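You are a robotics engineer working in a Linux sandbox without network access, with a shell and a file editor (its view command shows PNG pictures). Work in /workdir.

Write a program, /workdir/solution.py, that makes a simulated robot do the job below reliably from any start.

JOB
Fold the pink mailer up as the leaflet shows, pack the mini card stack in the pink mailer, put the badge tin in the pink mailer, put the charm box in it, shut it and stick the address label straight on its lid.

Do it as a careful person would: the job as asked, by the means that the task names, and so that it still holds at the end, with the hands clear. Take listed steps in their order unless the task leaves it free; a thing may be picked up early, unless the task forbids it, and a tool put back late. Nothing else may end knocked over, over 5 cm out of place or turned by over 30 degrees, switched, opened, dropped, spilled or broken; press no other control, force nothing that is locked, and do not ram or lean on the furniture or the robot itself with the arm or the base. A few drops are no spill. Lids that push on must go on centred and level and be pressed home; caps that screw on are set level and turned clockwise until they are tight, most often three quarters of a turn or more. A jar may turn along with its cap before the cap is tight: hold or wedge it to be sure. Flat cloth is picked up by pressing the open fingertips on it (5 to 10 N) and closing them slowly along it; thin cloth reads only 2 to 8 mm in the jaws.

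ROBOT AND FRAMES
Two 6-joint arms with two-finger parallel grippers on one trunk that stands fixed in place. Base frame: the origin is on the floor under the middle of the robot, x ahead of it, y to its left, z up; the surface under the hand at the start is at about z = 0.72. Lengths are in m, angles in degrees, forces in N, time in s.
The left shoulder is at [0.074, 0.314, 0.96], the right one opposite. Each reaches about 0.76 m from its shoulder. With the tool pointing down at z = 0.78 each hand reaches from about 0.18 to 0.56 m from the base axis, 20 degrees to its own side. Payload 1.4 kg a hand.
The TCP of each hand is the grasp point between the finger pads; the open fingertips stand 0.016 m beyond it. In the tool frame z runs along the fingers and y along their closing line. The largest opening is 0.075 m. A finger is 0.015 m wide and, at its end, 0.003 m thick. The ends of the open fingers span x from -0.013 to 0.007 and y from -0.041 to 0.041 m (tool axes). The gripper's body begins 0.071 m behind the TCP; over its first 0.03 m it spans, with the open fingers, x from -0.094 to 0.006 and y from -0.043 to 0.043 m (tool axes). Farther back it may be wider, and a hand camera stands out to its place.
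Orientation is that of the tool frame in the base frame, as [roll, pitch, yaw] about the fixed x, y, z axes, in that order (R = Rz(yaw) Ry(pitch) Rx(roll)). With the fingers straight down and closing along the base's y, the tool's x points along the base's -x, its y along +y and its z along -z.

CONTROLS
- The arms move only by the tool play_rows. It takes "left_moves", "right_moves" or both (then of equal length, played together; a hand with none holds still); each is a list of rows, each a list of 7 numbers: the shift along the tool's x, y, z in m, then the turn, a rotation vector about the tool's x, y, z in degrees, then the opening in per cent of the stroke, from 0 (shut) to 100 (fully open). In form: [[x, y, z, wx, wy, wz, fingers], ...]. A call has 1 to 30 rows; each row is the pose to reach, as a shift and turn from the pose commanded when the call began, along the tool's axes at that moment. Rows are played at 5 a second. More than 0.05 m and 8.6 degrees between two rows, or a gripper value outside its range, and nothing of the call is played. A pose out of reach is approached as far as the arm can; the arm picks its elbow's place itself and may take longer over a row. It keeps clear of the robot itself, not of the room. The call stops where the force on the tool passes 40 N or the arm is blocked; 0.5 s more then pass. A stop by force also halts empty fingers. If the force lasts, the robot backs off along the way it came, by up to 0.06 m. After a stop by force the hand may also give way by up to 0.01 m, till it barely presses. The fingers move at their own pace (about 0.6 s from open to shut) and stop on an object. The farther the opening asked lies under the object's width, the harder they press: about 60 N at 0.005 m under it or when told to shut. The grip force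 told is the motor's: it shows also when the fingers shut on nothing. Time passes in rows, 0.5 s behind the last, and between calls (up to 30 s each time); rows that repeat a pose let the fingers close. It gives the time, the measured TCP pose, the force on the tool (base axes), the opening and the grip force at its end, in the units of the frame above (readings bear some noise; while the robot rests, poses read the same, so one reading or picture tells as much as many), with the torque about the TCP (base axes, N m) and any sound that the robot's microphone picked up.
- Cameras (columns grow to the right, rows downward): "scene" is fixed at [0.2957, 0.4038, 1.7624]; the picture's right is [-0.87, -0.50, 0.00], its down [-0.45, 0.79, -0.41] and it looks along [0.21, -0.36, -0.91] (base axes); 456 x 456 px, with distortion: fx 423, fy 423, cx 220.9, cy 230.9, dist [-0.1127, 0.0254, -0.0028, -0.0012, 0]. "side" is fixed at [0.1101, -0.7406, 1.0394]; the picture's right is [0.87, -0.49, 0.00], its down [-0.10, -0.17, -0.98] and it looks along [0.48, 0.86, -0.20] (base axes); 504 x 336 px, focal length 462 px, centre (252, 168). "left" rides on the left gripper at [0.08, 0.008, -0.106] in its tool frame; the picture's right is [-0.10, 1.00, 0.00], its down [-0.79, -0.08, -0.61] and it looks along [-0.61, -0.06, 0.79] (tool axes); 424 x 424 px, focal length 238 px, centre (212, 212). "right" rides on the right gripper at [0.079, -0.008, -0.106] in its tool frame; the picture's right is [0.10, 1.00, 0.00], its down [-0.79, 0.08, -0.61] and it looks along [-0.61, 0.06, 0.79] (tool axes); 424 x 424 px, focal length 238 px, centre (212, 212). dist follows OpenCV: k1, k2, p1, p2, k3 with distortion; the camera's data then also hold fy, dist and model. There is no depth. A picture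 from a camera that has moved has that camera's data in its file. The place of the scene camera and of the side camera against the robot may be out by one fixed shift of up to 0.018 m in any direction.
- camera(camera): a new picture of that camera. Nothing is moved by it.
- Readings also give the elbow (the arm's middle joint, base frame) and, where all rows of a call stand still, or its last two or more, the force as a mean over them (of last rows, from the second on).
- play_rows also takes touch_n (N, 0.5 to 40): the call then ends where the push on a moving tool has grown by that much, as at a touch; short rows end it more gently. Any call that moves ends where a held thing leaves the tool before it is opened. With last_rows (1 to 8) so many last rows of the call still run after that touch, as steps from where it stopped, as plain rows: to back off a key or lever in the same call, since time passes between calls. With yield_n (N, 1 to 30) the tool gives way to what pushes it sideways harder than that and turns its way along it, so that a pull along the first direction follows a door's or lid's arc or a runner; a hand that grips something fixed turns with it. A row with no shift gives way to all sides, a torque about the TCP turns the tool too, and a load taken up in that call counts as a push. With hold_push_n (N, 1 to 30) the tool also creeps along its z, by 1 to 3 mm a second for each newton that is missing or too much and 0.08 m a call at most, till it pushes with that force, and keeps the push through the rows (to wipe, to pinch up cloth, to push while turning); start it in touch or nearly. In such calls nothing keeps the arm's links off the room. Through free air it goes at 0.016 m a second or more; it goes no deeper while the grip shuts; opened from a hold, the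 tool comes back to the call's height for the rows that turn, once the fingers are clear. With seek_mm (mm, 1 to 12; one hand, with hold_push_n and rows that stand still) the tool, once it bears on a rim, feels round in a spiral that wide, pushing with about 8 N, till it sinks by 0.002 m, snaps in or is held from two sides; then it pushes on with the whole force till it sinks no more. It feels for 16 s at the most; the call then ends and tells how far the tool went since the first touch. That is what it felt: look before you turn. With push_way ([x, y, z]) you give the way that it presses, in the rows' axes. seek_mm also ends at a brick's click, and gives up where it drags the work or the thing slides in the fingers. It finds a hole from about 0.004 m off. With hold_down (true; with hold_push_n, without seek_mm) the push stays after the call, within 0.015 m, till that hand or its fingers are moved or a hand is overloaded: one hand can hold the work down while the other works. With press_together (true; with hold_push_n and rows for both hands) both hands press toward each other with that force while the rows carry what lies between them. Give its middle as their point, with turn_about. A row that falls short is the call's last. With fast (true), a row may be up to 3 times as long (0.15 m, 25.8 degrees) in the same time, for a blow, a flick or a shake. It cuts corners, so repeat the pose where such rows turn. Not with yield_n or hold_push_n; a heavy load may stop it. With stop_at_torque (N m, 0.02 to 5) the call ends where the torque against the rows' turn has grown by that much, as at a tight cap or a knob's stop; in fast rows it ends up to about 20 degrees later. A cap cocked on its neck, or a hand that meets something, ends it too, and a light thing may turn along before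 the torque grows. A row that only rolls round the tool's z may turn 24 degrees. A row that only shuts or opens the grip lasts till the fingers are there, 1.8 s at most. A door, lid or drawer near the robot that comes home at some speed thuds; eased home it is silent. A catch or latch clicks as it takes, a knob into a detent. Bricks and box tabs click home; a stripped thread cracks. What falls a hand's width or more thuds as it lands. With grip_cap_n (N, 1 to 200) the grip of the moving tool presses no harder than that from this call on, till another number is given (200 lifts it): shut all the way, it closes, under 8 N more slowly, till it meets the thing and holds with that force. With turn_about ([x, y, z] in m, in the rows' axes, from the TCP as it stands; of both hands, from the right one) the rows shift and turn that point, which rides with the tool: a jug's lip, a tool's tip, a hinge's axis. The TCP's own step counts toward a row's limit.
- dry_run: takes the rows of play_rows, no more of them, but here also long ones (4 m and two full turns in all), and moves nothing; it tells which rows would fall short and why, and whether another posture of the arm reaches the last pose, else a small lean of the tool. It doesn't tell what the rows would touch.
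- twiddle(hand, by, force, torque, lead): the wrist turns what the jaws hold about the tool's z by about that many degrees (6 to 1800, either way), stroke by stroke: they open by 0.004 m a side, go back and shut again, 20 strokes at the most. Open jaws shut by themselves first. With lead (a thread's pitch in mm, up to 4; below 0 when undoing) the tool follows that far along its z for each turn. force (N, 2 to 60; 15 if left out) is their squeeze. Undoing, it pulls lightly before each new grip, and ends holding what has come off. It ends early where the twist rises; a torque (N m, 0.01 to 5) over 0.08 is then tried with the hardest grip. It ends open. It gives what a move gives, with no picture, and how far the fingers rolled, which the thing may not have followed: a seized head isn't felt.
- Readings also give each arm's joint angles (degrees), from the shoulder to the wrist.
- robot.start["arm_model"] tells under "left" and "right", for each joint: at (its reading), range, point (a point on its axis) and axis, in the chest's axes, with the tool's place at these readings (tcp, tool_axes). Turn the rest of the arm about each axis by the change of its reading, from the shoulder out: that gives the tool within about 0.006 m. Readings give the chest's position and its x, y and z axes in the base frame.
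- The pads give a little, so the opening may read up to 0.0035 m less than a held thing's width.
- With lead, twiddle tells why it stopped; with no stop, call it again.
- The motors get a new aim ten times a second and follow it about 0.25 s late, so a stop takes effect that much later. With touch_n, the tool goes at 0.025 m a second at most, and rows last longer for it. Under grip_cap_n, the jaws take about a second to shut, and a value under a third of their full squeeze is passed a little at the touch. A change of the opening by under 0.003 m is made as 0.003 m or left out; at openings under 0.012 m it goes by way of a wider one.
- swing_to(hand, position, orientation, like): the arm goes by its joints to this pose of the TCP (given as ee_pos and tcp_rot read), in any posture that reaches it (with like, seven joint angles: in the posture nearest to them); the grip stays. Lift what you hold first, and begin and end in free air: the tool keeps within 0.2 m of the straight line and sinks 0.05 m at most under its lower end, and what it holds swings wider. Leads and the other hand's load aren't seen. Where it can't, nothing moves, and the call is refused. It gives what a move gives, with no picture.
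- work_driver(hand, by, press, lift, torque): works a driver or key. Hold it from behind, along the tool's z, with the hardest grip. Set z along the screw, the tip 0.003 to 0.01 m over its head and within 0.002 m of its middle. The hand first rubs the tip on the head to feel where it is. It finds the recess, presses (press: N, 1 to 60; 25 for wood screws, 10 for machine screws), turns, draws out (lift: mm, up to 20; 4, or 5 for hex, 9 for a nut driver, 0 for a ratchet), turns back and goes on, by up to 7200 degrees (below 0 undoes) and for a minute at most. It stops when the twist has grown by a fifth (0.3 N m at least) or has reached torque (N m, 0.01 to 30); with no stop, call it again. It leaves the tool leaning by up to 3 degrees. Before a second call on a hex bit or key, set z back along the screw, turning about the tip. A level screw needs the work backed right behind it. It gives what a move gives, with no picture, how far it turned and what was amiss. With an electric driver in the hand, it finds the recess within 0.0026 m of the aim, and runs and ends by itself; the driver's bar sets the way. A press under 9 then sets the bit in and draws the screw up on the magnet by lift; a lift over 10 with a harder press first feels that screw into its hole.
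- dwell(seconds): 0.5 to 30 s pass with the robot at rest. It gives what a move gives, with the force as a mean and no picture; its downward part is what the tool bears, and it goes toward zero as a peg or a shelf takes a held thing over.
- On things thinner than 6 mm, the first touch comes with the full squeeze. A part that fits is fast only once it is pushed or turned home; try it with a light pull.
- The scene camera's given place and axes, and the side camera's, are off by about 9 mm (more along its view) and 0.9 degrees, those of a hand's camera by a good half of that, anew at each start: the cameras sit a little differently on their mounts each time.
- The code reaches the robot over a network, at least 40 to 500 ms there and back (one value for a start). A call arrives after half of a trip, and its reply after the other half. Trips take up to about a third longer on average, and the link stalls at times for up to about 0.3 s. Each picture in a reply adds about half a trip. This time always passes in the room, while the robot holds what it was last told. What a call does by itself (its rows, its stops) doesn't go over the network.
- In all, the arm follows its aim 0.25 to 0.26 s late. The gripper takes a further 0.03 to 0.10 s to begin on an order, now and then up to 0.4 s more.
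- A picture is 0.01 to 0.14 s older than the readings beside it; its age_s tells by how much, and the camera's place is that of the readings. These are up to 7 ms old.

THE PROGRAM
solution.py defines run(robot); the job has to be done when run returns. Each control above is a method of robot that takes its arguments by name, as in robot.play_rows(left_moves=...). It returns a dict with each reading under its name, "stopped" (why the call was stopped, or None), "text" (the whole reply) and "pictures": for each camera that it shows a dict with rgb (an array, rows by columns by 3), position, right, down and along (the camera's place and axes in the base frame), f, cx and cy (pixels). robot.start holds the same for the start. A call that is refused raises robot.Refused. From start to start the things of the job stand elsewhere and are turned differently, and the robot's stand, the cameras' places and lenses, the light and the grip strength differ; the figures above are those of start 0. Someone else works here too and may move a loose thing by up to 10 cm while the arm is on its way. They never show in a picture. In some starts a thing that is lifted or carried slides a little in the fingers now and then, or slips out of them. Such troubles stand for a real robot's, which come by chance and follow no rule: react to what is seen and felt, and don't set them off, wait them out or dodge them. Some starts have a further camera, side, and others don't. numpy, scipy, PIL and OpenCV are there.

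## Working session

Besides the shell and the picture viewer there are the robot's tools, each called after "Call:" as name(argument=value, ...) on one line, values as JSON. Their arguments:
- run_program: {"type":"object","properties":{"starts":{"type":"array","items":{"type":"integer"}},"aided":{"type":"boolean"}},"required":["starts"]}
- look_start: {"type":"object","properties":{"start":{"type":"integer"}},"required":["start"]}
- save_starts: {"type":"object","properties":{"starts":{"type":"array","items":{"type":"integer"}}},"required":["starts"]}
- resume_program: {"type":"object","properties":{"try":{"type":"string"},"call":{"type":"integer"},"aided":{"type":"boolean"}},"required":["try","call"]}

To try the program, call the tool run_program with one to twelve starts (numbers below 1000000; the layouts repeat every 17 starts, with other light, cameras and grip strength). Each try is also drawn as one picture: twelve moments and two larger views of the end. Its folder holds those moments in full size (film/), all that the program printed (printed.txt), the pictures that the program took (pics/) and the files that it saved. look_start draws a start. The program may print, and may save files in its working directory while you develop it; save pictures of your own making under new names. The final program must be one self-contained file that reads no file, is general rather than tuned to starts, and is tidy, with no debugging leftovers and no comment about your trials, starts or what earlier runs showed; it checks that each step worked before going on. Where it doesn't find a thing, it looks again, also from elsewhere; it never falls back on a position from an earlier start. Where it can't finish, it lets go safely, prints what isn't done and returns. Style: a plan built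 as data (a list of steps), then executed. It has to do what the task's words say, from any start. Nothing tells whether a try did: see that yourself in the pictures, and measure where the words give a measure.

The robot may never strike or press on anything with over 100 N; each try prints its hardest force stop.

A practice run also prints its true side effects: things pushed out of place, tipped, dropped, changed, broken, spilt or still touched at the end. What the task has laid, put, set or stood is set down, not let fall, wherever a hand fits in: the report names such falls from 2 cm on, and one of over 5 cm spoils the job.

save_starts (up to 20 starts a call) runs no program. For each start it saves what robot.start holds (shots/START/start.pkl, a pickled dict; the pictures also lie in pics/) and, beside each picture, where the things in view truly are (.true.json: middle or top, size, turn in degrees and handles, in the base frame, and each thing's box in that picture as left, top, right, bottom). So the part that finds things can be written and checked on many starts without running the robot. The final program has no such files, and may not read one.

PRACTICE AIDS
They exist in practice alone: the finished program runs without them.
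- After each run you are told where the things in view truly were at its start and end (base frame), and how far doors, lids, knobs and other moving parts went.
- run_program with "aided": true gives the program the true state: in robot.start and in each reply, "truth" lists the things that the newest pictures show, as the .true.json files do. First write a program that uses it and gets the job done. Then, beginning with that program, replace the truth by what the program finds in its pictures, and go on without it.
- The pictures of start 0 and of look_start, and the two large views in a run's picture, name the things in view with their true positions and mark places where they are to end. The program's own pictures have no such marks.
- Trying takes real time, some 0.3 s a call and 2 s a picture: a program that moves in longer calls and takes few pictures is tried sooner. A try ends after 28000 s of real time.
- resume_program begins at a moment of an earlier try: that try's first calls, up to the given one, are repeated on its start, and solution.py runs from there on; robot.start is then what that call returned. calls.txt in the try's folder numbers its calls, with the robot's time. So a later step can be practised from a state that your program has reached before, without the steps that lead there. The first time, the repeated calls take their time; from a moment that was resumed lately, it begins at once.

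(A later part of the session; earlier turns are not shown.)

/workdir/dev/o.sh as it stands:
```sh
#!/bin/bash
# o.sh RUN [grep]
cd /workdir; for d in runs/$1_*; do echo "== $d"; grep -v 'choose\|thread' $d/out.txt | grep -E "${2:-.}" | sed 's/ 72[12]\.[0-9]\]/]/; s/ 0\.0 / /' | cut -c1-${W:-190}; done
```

Call:
run_program(starts=[6,23,40], aided=true)

```text
start 6: the program ran to its end; ended at 37 s after 21 calls; force stops 0; side effects: none; picture: runs/036_start6/film.png
truly, at the start (base frame, m): pink mailer middle [0.379, 0.035, 0.721], turned -98.0 degrees; mini card stack middle [0.535, 0.41, 0.734], turned 20.0 degrees; pink mailer inside top [0.383, 0.034, 0.723], turned -98.0 degrees; badge tin middle [0.579, 0.329, 0.734], turned 6.0 degrees; charm box middle [0.576, 0.234, 0.734], turned 11.0 degrees; address label middle [0.458, -0.385, 0.795], turned -66.0 degrees; pink mailer right front ear middle [0.284, -0.061, 0.721], turned to -0.0 degrees (shut 90.0, open 0.0); pink mailer front wall middle [0.297, 0.046, 0.721], turned to 0.0 degrees (shut 90.0, open 0.0); pink mailer right outer wall middle [0.363, -0.084, 0.721], turned to -0.0 degrees (shut 90.0, open 0.0); pink mailer right wall top middle [0.358, -0.118, 0.721], turned to -0.0 degrees (shut 90.0, open 0.0); pink mailer right inner wall middle [0.354, -0.152, 0.721], turned to -0.0 degrees (shut 90.0, open 0.0); pink mailer right back ear middle [0.445, -0.082, 0.721], turned to 0.0 degrees (shut 90.0, open 0.0); pink mailer back wall middle [0.461, 0.024, 0.721], turned to -0.0 degrees (shut 90.0, open 0.0); pink mailer left front ear middle [0.312, 0.152, 0.721], turned to -0.0 degrees (shut 90.0, open 0.0); pink mailer left outer wall middle [0.395, 0.154, 0.721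], turned to -0.0 degrees (shut 90.0, open 0.0); pink mailer right lid wing middle [0.528, -0.086, 0.721], turned to 0.0 degrees (shut 90.0, open 0.0)
truly, at the end (base frame, m): pink mailer middle [0.374, 0.036, 0.722], turned -98.0 degrees; mini card stack middle [0.535, 0.41, 0.734], turned 20.0 degrees; pink mailer inside top [0.378, 0.035, 0.723], turned -98.0 degrees; badge tin middle [0.579, 0.329, 0.734], turned 6.0 degrees; charm box middle [0.576, 0.234, 0.734], turned 11.0 degrees; address label middle [0.458, -0.385, 0.795], turned -66.0 degrees; pink mailer right front ear middle [0.279, -0.06, 0.724], turned to 0.1 degrees (shut 90.0, open 0.0); pink mailer front wall middle [0.293, 0.047, 0.724], turned to 4.6 degrees (shut 90.0, open 0.0); pink mailer right outer wall middle [0.358, -0.083, 0.722], turned to 0.0 degrees (shut 90.0, open 0.0); pink mailer right wall top middle [0.353, -0.118, 0.722], turned to -0.0 degrees (shut 90.0, open 0.0); pink mailer right inner wall middle [0.349, -0.151, 0.722], turned to -0.0 degrees (shut 90.0, open 0.0); pink mailer left front ear middle [0.308, 0.153, 0.724], turned to 0.0 degrees (shut 90.0, open 0.0); pink mailer right back ear middle [0.44, -0.082, 0.722], turned to 0.0 degrees (shut 90.0, open 0.0); pink mailer back wall middle [0.457, 0.024, 0.722], turned to -0.1 degrees (shut 90.0, open 0.0); pink mailer left outer wall middle [0.391, 0.155, 0.722], turned to 0.1 degrees (shut 90.0, open 0.0); pink mailer left wall top middle [0.396, 0.189, 0.722], turned to -0.0 degrees (shut 90.0, open 0.0)
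truly, parts that move: pink mailer right front ear turns from 90 (shut) to 0 (open) degrees: -0 at the start, -0 to 0.1 on the way, 0.1 at the end; pink mailer front wall turns from 90 (shut) to 0 (open) degrees: 0 at the start, 0 to 4.6 on the way, 4.6 at the end; pink mailer right outer wall turns from 90 (shut) to 0 (open) degrees: -0 at the start, -0 to 0.1 on the way, 0 at the end; pink mailer right wall top turns from 90 (shut) to 0 (open) degrees: -0 at the start, -0 to -0 on the way, -0 at the end; pink mailer right inner wall turns from 90 (shut) to 0 (open) degrees: -0 at the start, -0 to -0 on the way, -0 at the end; pink mailer right back ear turns from 90 (shut) to 0 (open) degrees: 0 at the start, 0 to 0 on the way, 0 at the end; pink mailer back wall turns from 90 (shut) to 0 (open) degrees: -0 at the start, -0.1 to -0 on the way, -0.1 at the end; pink mailer left front ear turns from 90 (shut) to 0 (open) degrees: -0 at the start, -0 to -0 on the way, 0 at the end

start 23: the program ran to its end; ended at 34 s after 21 calls; force stops 0; side effects: none; picture: runs/036_start23/film.png
truly, at the start (base frame, m): pink mailer middle [0.379, 0.035, 0.721], turned -98.0 degrees; mini card stack middle [0.535, 0.41, 0.734], turned 20.0 degrees; pink mailer inside top [0.383, 0.034, 0.723], turned -98.0 degrees; badge tin middle [0.579, 0.329, 0.734], turned 6.0 degrees; charm box middle [0.576, 0.234, 0.734], turned 11.0 degrees; address label middle [0.458, -0.385, 0.795], turned -66.0 degrees; pink mailer right front ear middle [0.284, -0.061, 0.721], turned to -0.0 degrees (shut 90.0, open 0.0); pink mailer front wall middle [0.297, 0.046, 0.721], turned to 0.0 degrees (shut 90.0, open 0.0); pink mailer right outer wall middle [0.363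, -0.084, 0.721], turned to -0.0 degrees (shut 90.0, open 0.0); pink mailer right wall top middle [0.358, -0.118, 0.721], turned to -0.0 degrees (shut 90.0, open 0.0); pink mailer right inner wall middle [0.354, -0.152, 0.721], turned to -0.0 degrees (shut 90.0, open 0.0); pink mailer right back ear middle [0.445, -0.082, 0.721], turned to 0.0 degrees (shut 90.0, open 0.0); pink mailer back wall middle [0.461, 0.024, 0.721], turned to -0.0 degrees (shut 90.0, open 0.0); pink mailer left front ear middle [0.312, 0.152, 0.721], turned to -0.0 degrees (shut 90.0, open 0.0); pink mailer left outer wall middle [0.395, 0.154, 0.721], turned to -0.0 degrees (shut 90.0, open 0.0); pink mailer right lid wing middle [0.528, -0.086, 0.721], turned to 0.0 degrees (shut 90.0, open 0.0)
truly, at the end (base frame, m): pink mailer middle [0.369, 0.04, 0.722], turned -100.0 degrees; mini card stack middle [0.535, 0.41, 0.734], turned 20.0 degrees; pink mailer inside top [0.373, 0.04, 0.723], turned -100.0 degrees; badge tin middle [0.579, 0.329, 0.734], turned 6.0 degrees; charm box middle [0.576, 0.234, 0.734], turned 11.0 degrees; address label middle [0.458, -0.385, 0.795], turned -66.0 degrees; pink mailer front wall middle [0.287, 0.054, 0.725], turned to 6.0 degrees (shut 90.0, open 0.0); pink mailer right front ear middle [0.27, -0.052, 0.725], turned to 0.0 degrees (shut 90.0, open 0.0); pink mailer right outer wall middle [0.349, -0.078, 0.722], turned to 0.0 degrees (shut 90.0, open 0.0); pink mailer right wall top middle [0.343, -0.112, 0.722], turned to -0.0 degrees (shut 90.0, open 0.0); pink mailer left front ear middle [0.306, 0.16, 0.725], turned to 0.1 degrees (shut 90.0, open 0.0); pink mailer back wall middle [0.451, 0.026, 0.722], turned to -0.0 degrees (shut 90.0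, open 0.0); pink mailer right inner wall middle [0.337, -0.146, 0.722], turned to -0.0 degrees (shut 90.0, open 0.0); pink mailer right back ear middle [0.431, -0.079, 0.722], turned to 0.0 degrees (shut 90.0, open 0.0); pink mailer left outer wall middle [0.388, 0.159, 0.722], turned to 0.0 degrees (shut 90.0, open 0.0); pink mailer left wall top middle [0.394, 0.193, 0.722], turned to -0.1 degrees (shut 90.0, open 0.0)
truly, parts that move: pink mailer right front ear turns from 90 (shut) to 0 (open) degrees: -0 at the start, -0 to -0 on the way, 0 at the end; pink mailer front wall turns from 90 (shut) to 0 (open) degrees: 0 at the start, 0 to 6 on the way, 6 at the end; pink mailer right outer wall turns from 90 (shut) to 0 (open) degrees: -0 at the start, -0 to 0.1 on the way, 0 at the end; pink mailer right wall top turns from 90 (shut) to 0 (open) degrees: -0 at the start, -0 to -0 on the way, -0 at the end; pink mailer right inner wall turns from 90 (shut) to 0 (open) degrees: -0 at the start, -0 to -0 on the way, -0 at the end; pink mailer right back ear turns from 90 (shut) to 0 (open) degrees: 0 at the start, 0 to 0 on the way, 0 at the end; pink mailer back wall turns from 90 (shut) to 0 (open) degrees: -0 at the start, -0 to -0 on the way, -0 at the end; pink mailer left front ear turns from 90 (shut) to 0 (open) degrees: -0 at the start, -0 to 0.1 on the way, 0.1 at the end

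start 40: the program ran to its end; ended at 38 s after 21 calls; force stops 0; side effects: none; picture: runs/036_start40/film.png
truly, at the start (base frame, m): pink mailer middle [0.379, 0.035, 0.721], turned -98.0 degrees; mini card stack middle [0.535, 0.41, 0.734], turned 20.0 degrees; pink mailer inside top [0.383, 0.035, 0.723], turned -98.0 degrees; badge tin middle [0.579, 0.329, 0.734], turned 6.0 degrees; charm box middle [0.576, 0.234, 0.734], turned 11.0 degrees; address label middle [0.458, -0.384, 0.795], turned -66.0 degrees; pink mailer right front ear middle [0.284, -0.061, 0.721], turned to -0.0 degrees (shut 90.0, open 0.0); pink mailer front wall middle [0.297, 0.046, 0.721], turned to 0.0 degrees (shut 90.0, open 0.0); pink mailer right outer wall middle [0.363, -0.084, 0.721], turned to -0.0 degrees (shut 90.0, open 0.0); pink mailer right wall top middle [0.358, -0.118, 0.721], turned to -0.0 degrees (shut 90.0, open 0.0); pink mailer right inner wall middle [0.354, -0.152, 0.721], turned to -0.0 degrees (shut 90.0, open 0.0); pink mailer right back ear middle [0.445, -0.082, 0.721], turned to 0.0 degrees (shut 90.0, open 0.0); pink mailer back wall middle [0.461, 0.024, 0.721], turned to -0.0 degrees (shut 90.0, open 0.0); pink mailer left front ear middle [0.312, 0.153, 0.721], turned to -0.0 degrees (shut 90.0, open 0.0); pink mailer left outer wall middle [0.395, 0.154, 0.721], turned to -0.0 degrees (shut 90.0, open 0.0); pink mailer right lid wing middle [0.528, -0.086, 0.721], turned to 0.0 degrees (shut 90.0, open 0.0)
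truly, at the end (base frame, m): pink mailer middle [0.378, 0.041, 0.722], turned -99.0 degrees; mini card stack middle [0.535, 0.41, 0.734], turned 20.0 degrees; pink mailer inside top [0.382, 0.04, 0.723], turned -99.0 degrees; badge tin middle [0.579, 0.329, 0.734], turned 6.0 degrees; charm box middle [0.576, 0.234, 0.734], turned 11.0 degrees; address label middle [0.458, -0.384, 0.795], turned -66.0 degrees; pink mailer right front ear middle [0.281, -0.053, 0.731], turned to 0.0 degrees (shut 90.0, open 0.0); pink mailer front wall middle [0.298, 0.054, 0.731], turned to 18.2 degrees (shut 90.0, open 0.0); pink mailer right outer wall middle [0.358, -0.078, 0.722], turned to 0.1 degrees (shut 90.0, open 0.0); pink mailer right wall top middle [0.353, -0.112, 0.722], turned to -0.0 degrees (shut 90.0, open 0.0); pink mailer right inner wall middle [0.347, -0.146, 0.722], turned to -0.0 degrees (shut 90.0, open 0.0); pink mailer right back ear middle [0.441, -0.079, 0.722], turned to 0.0 degrees (shut 90.0, open 0.0); pink mailer left front ear middle [0.316, 0.16, 0.731], turned to -0.0 degrees (shut 90.0, open 0.0); pink mailer back wall middle [0.46, 0.027, 0.722], turned to -0.0 degrees (shut 90.0, open 0.0); pink mailer left outer wall middle [0.397, 0.159, 0.722], turned to 0.0 degrees (shut 90.0, open 0.0); pink mailer left wall top middle [0.403, 0.193, 0.722], turned to -0.0 degrees (shut 90.0, open 0.0)
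truly, parts that move: pink mailer right front ear turns from 90 (shut) to 0 (open) degrees: -0 at the start, -0 to -0 on the way, 0 at the end; pink mailer front wall turns from 90 (shut) to 0 (open) degrees: 0 at the start, 0 to 47.8 on the way, 18.2 at the end; pink mailer right outer wall turns from 90 (shut) to 0 (open) degrees: -0 at the start, -0 to 0.4 on the way, 0.1 at the end; pink mailer right wall top turns from 90 (shut) to 0 (open) degrees: -0 at the start, -0 to -0 on the way, -0 at the end; pink mailer right inner wall turns from 90 (shut) to 0 (open) degrees: -0 at the start, -0 to -0 on the way, -0 at the end; pink mailer right back ear turns from 90 (shut) to 0 (open) degrees: 0 at the start, 0 to 0 on the way, 0 at the end; pink mailer back wall turns from 90 (shut) to 0 (open) degrees: -0 at the start, -0.3 to -0 on the way, -0 at the end; pink mailer left front ear turns from 90 (shut) to 0 (open) degrees: -0 at the start, -0 to -0 on the way, -0 at the end
```

```bash
cd /workdir && dev/o.sh 036 'in |up|done|STOP|level' | grep -v File | sed 's/tip\[[^]]*\] //; s/F\[[^]]*\]//; s/ [a-z]*~=[-0-9.]*//g'
```

```text
== runs/036_start23
   level [-1.   1.1]
   level [-0.4  2.1]
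#9 t14 in 0 err[-2.8 -0.7 -0.1]  w68.4 lag [47.  6.] | [377.  35. 721.] -8.0 0 
#10 t16 up 0 err[-1.5 -2.3 -7.7]  w54.0 lag [45.  2.] | [376.  35. 721.] -8.0 0 
#13 t20 in 0 err[-4.3  0.2 -0.2]  w67.5 lag [47.  6.] | [372.  35. 721.] -8.0 0 
#14 t22 up 0 err[-2.4 -2.5 -8.2]  w49.8 lag [44.  2.] | [371.  35. 721.] -8.0 0 fw=4.7
#17 t27 in 0 err[ -6.6 -23.7   0.2]  w69.6 lag [42.  4.] | [369.  35. 722.] -9.0 0 fw=4.7
#18 t30 up 0 err[ -2.3 -21.4 -10. ]  w38.7 lag [45.  3.] | [366.  37. 722.] -9.0 0 fw=6.0
#21 t34 done | [369.  40. 722.] -10.0 0 fw=6.0
== runs/036_start40
   level [-1.7  0.4]
   level [-1.4  0.9]
#9 t16 in 58 err[-2.7 -3.1 -0.1]  w68.9 lag [56.  7.] | [377.  35. 721.] -8.0 0 
#10 t18 up 58 err[-1.1 -4.2 -5.9]  w58.2 lag [57.  2.] | [377.  35. 722.] -8.0 0 fw=7.8
#13 t24 in 57 err[-3.3 -2.5  0.3]  w66.0 lag [56.  7.] | [374.  35. 722.] -8.0 0 fw=7.9
#14 t26 up 57 err[-7.9 -6.2 -4.3]  w58.8 lag [58.  2.] | [375.  35. 721.] -8.0 0 fw=41
#17 t30 in 56 err[ -7.7 -25.8   0.8]  w61.9 lag [47.  6.] | [372.  35. 722.] -9.0 1 fw=11
#18 t33 up 56 err[-10.2 -28.2  -3.2]  w58.0 lag [58.  5.] | [372.  35. 721.] -9.0 0 fw=48
#21 t38 done | [378.  41. 722.] -9.0 0 fw=18
== runs/036_start6
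   level [-1.   1.1]
   level [-0.6  1.7]
#9 t16 in 58 err[-2.2 -0.6 -0.1]  w70.3 lag [48.  6.] | [377.  35. 721.] -8.0 0 
#10 t18 up 58 err[-2.4 -3.1 -5.7]  w58.7 lag [47.  2.] | [377.  35. 722.] -8.0 0 
#13 t23 in 57 err[-3.8 -0.9 -0. ]  w65.7 lag [46.  6.] | [375.  35. 722.] -8.0 0 
#14 t25 up 57 err[-5.1 -4.1 -5.3]  w58.5 lag [47.  2.] | [375.  35. 722.] -8.0 0 fw=3.9
#17 t30 in 57 err[-6.2 -1.4  0.1]  w65.0 lag [45.  5.] | [373.  35. 722.] -8.0 0 fw=3.9
#18 t32 up 57 err[-7.5 -4.3 -6.4]  w55.9 lag [45.  2.] | [372.  35. 722.] -8.0 0 fw=4.6
#21 t37 done | [374.  36. 722.] -8.0 0 fw=4.6
```

```bash
cd /workdir && ls && wc -l src/*.py dev/*.py
```

```text
dev
mont.py
out.txt
pics
runs
shots
solution.py
src
start0
v
   197 src/a_geom.py
   145 src/b_arm.py
   246 src/c_cell.py
   251 src/e_fold.py
    81 src/x_dev.py
    47 src/y1.py
     7 src/y2.py
    10 src/y3.py
     9 src/y4.py
    38 src/y5.py
     1 dev/arm.py
    56 dev/c1.py
    13 dev/c2.py
    15 dev/c3.py
    46 dev/c4.py
    32 dev/c5.py
    14 dev/c6.py
     8 dev/c7.py
    26 dev/c8.py
    24 dev/d1.py
    34 dev/d2.py
    24 dev/e1.py
    40 dev/e10.py
    23 dev/e11.py
    40 dev/e12.py
    34 dev/e13.py
    13 dev/e14.py
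    20 dev/e2.py
    18 dev/e3.py
    19 dev/e4.py
    36 dev/e5.py
    44 dev/e6.py
    23 dev/e7.py
    44 dev/e8.py
    36 dev/e9.py
    34 dev/kin.py
    67 dev/lib0.py
    14 dev/lib1.py
    35 dev/lib2.py
     4 dev/lib3.py
    11 dev/loc.py
    16 dev/loc2.py
     3 dev/mk.py
     4 dev/mk2.py
    17 dev/p1.py
    23 dev/p2.py
    21 dev/plan.py
   270 dev/sim.py
     7 dev/t1.py
    19 dev/t2.py
    24 dev/t3.py
    18 dev/t4.py
    26 dev/t5.py
    16 dev/t6.py
    31 dev/t7.py
     9 dev/t8.py
    12 dev/t9.py
    20 dev/top.py
  2415 total
```

```bash
cd /workdir && cat src/a_geom.py src/b_arm.py
```

```text
"""Fold the pink mailer, pack it, shut it and label it.

Lengths are in millimetres, angles in degrees, forces in newtons; poses are 4 x 4 matrices.
The mailer's own frame has x toward the lid, y to the left and z up from the table.
"""
from collections import namedtuple

import cv2
import numpy as np
from scipy.ndimage import map_coordinates
from scipy.spatial.transform import Rotation

TABLE = 720.0
CARD = 3.0
LEFT, RIGHT = 1, -1
FRONT, BACK = -1, 1
SIDE = {LEFT: "left", RIGHT: "right"}
END = {FRONT: "front", BACK: "back"}


class Trouble(Exception):
    """A step could not be carried out or did not have its effect."""


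class OutOfReach(Trouble):
    """The robot ended a move to keep clear of itself or of a joint's end."""


# ---------------------------------------------------------------- geometry

def vec(*values):
    return np.array(values, float)


def sin(angle):
    return np.sin(np.radians(angle))


def cos(angle):
    return np.cos(np.radians(angle))


def atan(y, x):
    return np.degrees(np.arctan2(y, x))


def wrap(angle, period=360):
    return (angle + period / 2) % period - period / 2


def unit(v):
    return v / np.linalg.norm(v, axis=-1, keepdims=True)


def turn(axis, angle):
    """Rotation(s) about the x (0), y (1) or z (2) axis."""
    i, j = (axis + 1) % 3, (axis + 2) % 3
    pose = np.tile(np.eye(4), np.shape(angle) + (1, 1))
    pose[..., i, i] = pose[..., j, j] = cos(angle)
    pose[..., j, i] = sin(angle)
    pose[..., i, j] = -sin(angle)
    return pose


def shift(x=0.0, y=0.0, z=0.0):
    pose = np.tile(np.eye(4), np.broadcast(x, y, z).shape + (1, 1))
    pose[..., 0, 3], pose[..., 1, 3], pose[..., 2, 3] = x, y, z
    return pose


def pose_of(six):
    """Pose from a shift and a rotation vector."""
    pose = shift(*six[:3])
    pose[:3, :3] = Rotation.from_rotvec(six[3:], degrees=True).as_matrix()
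    return pose


def six_of(pose):
    return np.r_[pose[:3, 3], Rotation.from_matrix(pose[:3, :3]).as_rotvec(degrees=True)]


def apply(pose, points):
    return np.asarray(points, float) @ np.swapaxes(pose[..., :3, :3], -1, -2) + (
        pose[..., None, :3, 3] if np.ndim(points) > 1 else pose[..., :3, 3])


def about(point, rotation):
    return shift(*point) @ rotation @ shift(*-np.asarray(point, float))


def flat_pose(x, y, heading, z=TABLE):
    return shift(x, y, z) @ turn(2, heading)


def heading_of(pose):
    return atan(pose[1, 0], pose[0, 0])


def attitude(fin, toward=0.0, lean=0.0):
    """Fingers down with the gripper's body toward `fin`, then tipped by `lean` toward `toward`."""
    return turn(2, toward) @ turn(1, -np.asarray(lean)) @ turn(2, np.subtract(fin, toward)) @ turn(1, 180)


def grid(*ranges):
    """All combinations of the given values, one array for each range."""
    return [a.ravel() for a in np.meshgrid(*[np.asarray(r, float) for r in ranges], indexing="ij")]


inv = np.linalg.inv


# ---------------------------------------------------------------- the mailer

Panel = namedtuple("Panel", "parent hinge outline")
HALF_DEPTH, WALL_HEIGHT, LID_DEPTH = 51.5, 63.3, 99.8
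EAR_HINGE, OUTER_HINGE, WING_HINGE = 84.9, 88.25, 77.3
CHAIN_END = 218.6


def mailer_panels():
    """Each panel's hinge on its parent, and its outline (out from the hinge, along the hinge)."""
    def strip(length, near, far=None):
        return [(0, -near), (length, -(far or near)), (length, far or near), (0, near)]

    def mirrored(outline, sign):
        return [(u, sign * v) for u, v in outline][::sign]

    ear = [(0, 3.3), (43, 3.3), (47, 7), (47, 44.8), (21.2, 59.7), (0, 59.7)]
    wing = [(0, 0.8), (12, 5.4), (24, 11.2), (38, 23.6), (53.4, 43.6), (53.4, 73.3), (0, 92.5)]
    tuck = [(0, -72.5), (38.5, -72.5), (50.5, -67.5), (55.5, -55.5), (55.5, 55.5), (50.5, 67.5), (38.5, 72.5), (0, 72.5)]
    table = [
        ("base", None, (0, 0, 0), [(u - HALF_DEPTH, v) for u, v in strip(2 * HALF_DEPTH, OUTER_HINGE)]),
        ("front wall", "base", (-HALF_DEPTH, 0, 180), strip(62.5, EAR_HINGE)),
        ("back wall", "base", (HALF_DEPTH, 0, 0), strip(WALL_HEIGHT, EAR_HINGE)),
        ("lid", "back wall", (WALL_HEIGHT, 0, 0), strip(LID_DEPTH, WING_HINGE)),
        ("tuck flap", "lid", (LID_DEPTH, 0, 0), tuck)]
    for s, side in SIDE.items():
        table += [(f"{side} {end} ear", f"{end} wall", (0, e * s * EAR_HINGE, e * s * 90), mirrored(ear, -e * s))
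                  for e, end in END.items()]
        table += [
            (f"{side} outer wall", "base", (0, s * OUTER_HINGE, s * 90), strip(63, 53)),
            (f"{side} wall top", f"{side} outer wall", (63, 0, 0), strip(7, 49)),
            (f"{side} inner wall", f"{side} wall top", (7, 0, 0), strip(60.4, 49, 46)),
            (f"{side} lid wing", "lid", (0, s * WING_HINGE, s * 90), mirrored(wing, -s))]
    return {name: Panel(parent, flat_pose(*hinge, z=0 if parent else CARD / 2), np.array(outline, float))
            for name, parent, hinge, outline in table}


PANELS = mailer_panels()


def beside(panel, points):
    """How far points, given in a panel's frame, lie outside its outline."""
    outline = PANELS[panel].outline
    normals = unit(np.roll(outline, -1, 0) - outline)[:, ::-1] * (1, -1)
    return (points[..., :2] @ normals.T - (normals * outline).sum(1)).max(-1)


class Mailer:
    """Where the mailer stands and how far each of its hinges is folded."""

    def __init__(self, pose, angles=None):
        self.pose = pose
        self.angles = {**dict.fromkeys(PANELS, 0.0), **(angles or {})}

    def folded(self, angles, pose=None):
        return Mailer(self.pose if pose is None else pose, {**self.angles, **angles})

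    def frames(self):
        frames = {None: self.pose}
        for name, panel in PANELS.items():
            frames[name] = frames[panel.parent] @ panel.hinge @ turn(1, -self.angles[name])
        del frames[None]
        return frames

    def point(self, panel, out, along, above=0.0):
        """A point given on a panel; `above` counts from the card's middle toward its inner face."""
        return apply(self.frames()[panel], vec(out, along, above))

    def distance(self, points, without=()):
        nearest = np.full(points.shape[:-1], np.inf)
        for name, frame in self.frames().items():
            if name not in without:
                local = (points - frame[:3, 3]) @ frame[:3, :3]
                nearest = np.minimum(nearest, np.hypot(np.maximum(beside(name, local), 0), local[..., 2]))
        return nearest - CARD / 2


class Block:
    """An upright box that the arms have to keep clear of."""

    def __init__(self, pose, size):
        self.pose, self.size = pose, np.asarray(size, float)

    def distance(self, points):
        beyond = np.abs((points - self.pose[:3, 3]) @ self.pose[:3, :3]) - self.size / 2
        return np.linalg.norm(np.maximum(beyond, 0), axis=-1) + np.minimum(beyond.max(-1), 0)
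# ---------------------------------------------------------------- the arms

JOINTS = [0, 1, 3, 4, 5, 6]
JOINT_RANGE = np.array([[-148, -88, 2, -88, 2, -118], [173, 118, 175, 88, 178, 118]], float)
JOINT_STIFFNESS = vec(80, 80, 80, 20, 20, 20) * 1000 * np.pi / 180
JOINT_FRICTION = vec(0.27, 0.68, 0.42, 0.4, 0.5, 0.4)
JOINT_SAG = vec(0, 0.025, 0.076, 0.464, 0.229, 0) / 1000
JOINT_PLAY = vec(0, 0.12, 0.08, 0.15, 0.33, 0)
UPPER_ARM, FOREARM, WRIST, TOOL = vec(0, 0, 264), vec(245, 0, 60), vec(74, 0, 0), vec(44, 0, 166.4)
OPEN = 75.0
FINGERTIP = vec(1, 0, 16)
BEAM = Block(shift(55, 0, 825), (215, 800, 68))

FREE = np.zeros(6)
Way = namedtuple("Way", "pose grip force", defaults=(None, FREE))


def wrench(force, offset=(0, 0, 0)):
    """A force that acts this far from the middle of the fingertips, and its moment about that."""
    return np.concatenate(np.broadcast_arrays(force, np.cross(offset, force)), -1)


def gripper_balls(opening, side):
    """Centres and radii of balls that fill the gripper."""
    finger = [(5.5 - 0.14 * h, 16 - h, 1.5 + 0.14 * h) for h in (2, 6, 10.5, 16, 22.5, 30, 39, 50, 63)]
    finger += [(-4.5, 14, 1.6), (-12, 2, 2), (-20, -12, 2.5), (-28, -25, 3), (-52, -37, 3), (-80, -46, 3), (-90, -53, 4),
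               (-14, -25, 5), (-25, -40, 7), (-50, -49, 6)]
    balls = [(x, s * (opening / 2 + r), z, r) for x, z, r in finger for s in (1, -1)]
    balls += [(x, y, -69, 15) for x in (-7, -32, -56, -81) for y in (-30, 0, 30)]
    balls += [(-44, 0, -110, 31), (-44, 0, -140, 31), (10, 8 * side, -122, 8), (35, 8 * side, -118, 8),
              (60, 8 * side, -114, 8), (85, 8 * side, -111, 18)]
    balls = np.array(balls, float)
    return balls[:, :3], balls[:, 3]


ARM_BALLS = {4: vec((0, 0, 0, 33), (0, 0, 34, 33), (4, 0, 68, 32)),
             3: vec((2, -12, 2, 43), (0, 14, 0, 38), (48, 0, 58, 35), (48, 0, 0, 38)),
             2: vec((40, 0, 40, 44), (78, 0, 55, 38), (120, 0, 57, 34), (160, 0, 60, 36), (205, 0, 62, 40)),
             1: vec((0, 0, 260, 52), (0, 0, 205, 38), (0, 0, 160, 38), (0, 0, 115, 38))}
ARM_RADII = np.concatenate([balls[:, 3] for balls in ARM_BALLS.values()])
BEHIND_TIP = np.r_[FINGERTIP[2] - gripper_balls(0, 1)[0][:, 2], np.full(len(ARM_RADII), 200.0)]


class Arm:
    """One arm: its kinematics as read and as calibrated, and what it was last told."""

    def __init__(self, side, start):
        self.side, self.name = side, SIDE[side]
        self.foot = shift(*1000 * np.add(start["chest position"], start["arm_model"][self.name]["point"][0]))
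        self.foot[2, 3] = 1000 * start["chest position"][2]
        self.signs = vec(-side, 1, 1, 1, side, -side)
        self.errors = np.zeros(18)      # joint offsets, the foot's pose, the camera's pose on the tool
        self.read(start)
        self.command, self.aim = self.reading, self.joints
        self.grip, self.force, self.drift = min(OPEN, self.width), FREE, np.zeros(6)

    def read(self, reply):
        self.reading = shift(*1000 * np.array(reply[self.name + "_ee_pos"]))
        self.reading[:3, :3] = Rotation.from_euler("xyz", reply[self.name + "_tcp_rot"], degrees=True).as_matrix()
        self.joints = self.inverse(self.reading)[0]
        self.width = 1000 * reply[self.name + "_grip_width"]
        self.load = np.array(reply[self.name + "_contact_force"])

    def links(self, joints):
        """Frames of the six links and of the tool, as the motors reckon them."""
        a = np.moveaxis((joints - vec(0, 0, 90, 0, 90, 0)) * self.signs, -1, 0)
        frames = [self.foot @ turn(2, a[0])]
        for offset, axis, angle in zip((vec(20, 0, 0), UPPER_ARM, FOREARM, WRIST, np.zeros(3)), (1, 1, 1, 2, 0), a[1:]):
            frames.append(frames[-1] @ shift(*offset) @ turn(axis, angle))
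        return frames + [frames[-1] @ turn(1, 90) @ shift(*TOOL)]

    def inverse(self, pose):
        """Joint angles for tool poses as the motors reckon them, and how far these stay inside the arm's range."""
        wrist = inv(self.foot) @ pose @ shift(*-TOOL) @ turn(1, -90)
        swing = atan(wrist[..., 1, 3], wrist[..., 0, 3])
        m = turn(2, -swing) @ wrist
        pitch = atan(-m[..., 2, 0], m[..., 0, 0])
        pitch = np.where(pitch < -120, pitch + 360, pitch)
        out, up = m[..., 0, 3] - 20 - WRIST[0] * cos(pitch), m[..., 2, 3] + WRIST[0] * sin(pitch)
        upper, fore, span = UPPER_ARM[2], np.linalg.norm(FOREARM), np.hypot(out, up)
        bend = np.degrees(np.arccos(np.clip((span ** 2 - upper ** 2 - fore ** 2) / (2 * upper * fore), -1, 1)))
        shoulder = atan(out, up) - atan(fore * sin(bend), upper + fore * cos(bend))
        elbow = bend - atan(FOREARM[0], FOREARM[2])
        joints = np.stack([swing, shoulder, elbow, pitch - shoulder - elbow,
                           np.degrees(np.arcsin(np.clip(m[..., 1, 0], -1, 1))), atan(-m[..., 1, 2], m[..., 1, 1])], -1)
        joints = joints * self.signs + vec(0, 0, 90, 0, 90, 0)
        room = np.minimum(joints - JOINT_RANGE[0], JOINT_RANGE[1] - joints)
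        room[..., 4] -= 12
        return joints, np.minimum(room.min(-1), np.minimum(bend - 18, (upper + fore - span) / 2))

    def torques(self, frames, point, force, first=6):
        """Joint torques of a force and moment at a point that the joints before `first` carry."""
        arms = np.stack([f[..., :3, 3] for f in frames[:6]], -2)
        axes = np.stack([f[..., :3, axis] for f, axis in zip(frames, (2, 1, 1, 1, 2, 0))], -2)
        moments = np.cross(point[..., None, :] - arms, force[..., None, :3]) + force[..., None, 3:]
        return (axes * moments).sum(-1) * self.signs * (np.arange(6) < first)

    def sag(self, joints, force=FREE):
        """How far the links hang off their motors under their own weight while the tool pushes with this force."""
        f = self.links(joints)
        masses = [(1, UPPER_ARM / 2, 1.3), (2, FOREARM / 2, 0.9), (3, WRIST / 2, 0.45),
                  (6, vec(-44, 0, -170), 0.35), (6, vec(-35, 0, -90), 0.6)]
        weight = sum(self.torques(f, apply(f[i], at), wrench(vec(0, 0, -9.81 * kg)), min(i + 1, 6)) for i, at, kg in masses)
        weight = weight - self.torques(f, apply(f[6], FINGERTIP), force)
        return JOINT_SAG * weight + JOINT_PLAY * np.tanh(weight / 100)

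    def mounting(self, errors=None):
        return self.foot @ pose_of((self.errors if errors is None else errors)[6:12]) @ inv(self.foot)

    def true_links(self, joints, force=FREE):
        return [self.mounting() @ f for f in self.links(joints + self.errors[:6] + self.sag(joints, force))]

    def solve(self, pose):
        """Motor angles that truly bring the tool to these poses, and their room to the limits."""
        joints, room = self.inverse(inv(self.mounting()) @ pose)
        joints = joints - self.errors[:6] - self.sag(joints)
        return joints, np.minimum(room, np.minimum(joints - JOINT_RANGE[0], JOINT_RANGE[1] - joints).min(-1))

    @property
    def pose(self):
        return self.true_links(self.joints, self.force)[-1]

    @property
    def target(self):
        return self.true_links(self.aim)[-1]

    def balls(self, links, opening):
        centres, radii = gripper_balls(opening, self.side)
        parts = [apply(links[6], centres)] + [apply(links[i], balls[:, :3]) for i, balls in ARM_BALLS.items()]
        return np.concatenate(parts, -2), np.r_[radii, ARM_RADII]

    def strained(self, joints, force):
        """The motors' aim that makes the soft joints stand at these angles and push with this force."""
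        if not np.any(force):
            return joints
        frames = self.links(joints)
        bend = self.torques(frames, apply(frames[6], FINGERTIP), force) / JOINT_STIFFNESS
        return joints + bend + self.sag(joints) - self.sag(joints, force)

    def compensated(self, joints, force):
        """The pose to command for these angles and this force, with a lead for the joints' friction."""
        self.drift = np.clip(self.drift + (joints - self.aim) / 0.15, -1, 1)
        self.aim, self.force = joints, force
        aim = self.strained(joints, force) + JOINT_FRICTION * self.drift
        return self.links(np.clip(aim, JOINT_RANGE[0] + 0.5, JOINT_RANGE[1] - 0.5))[-1]
```

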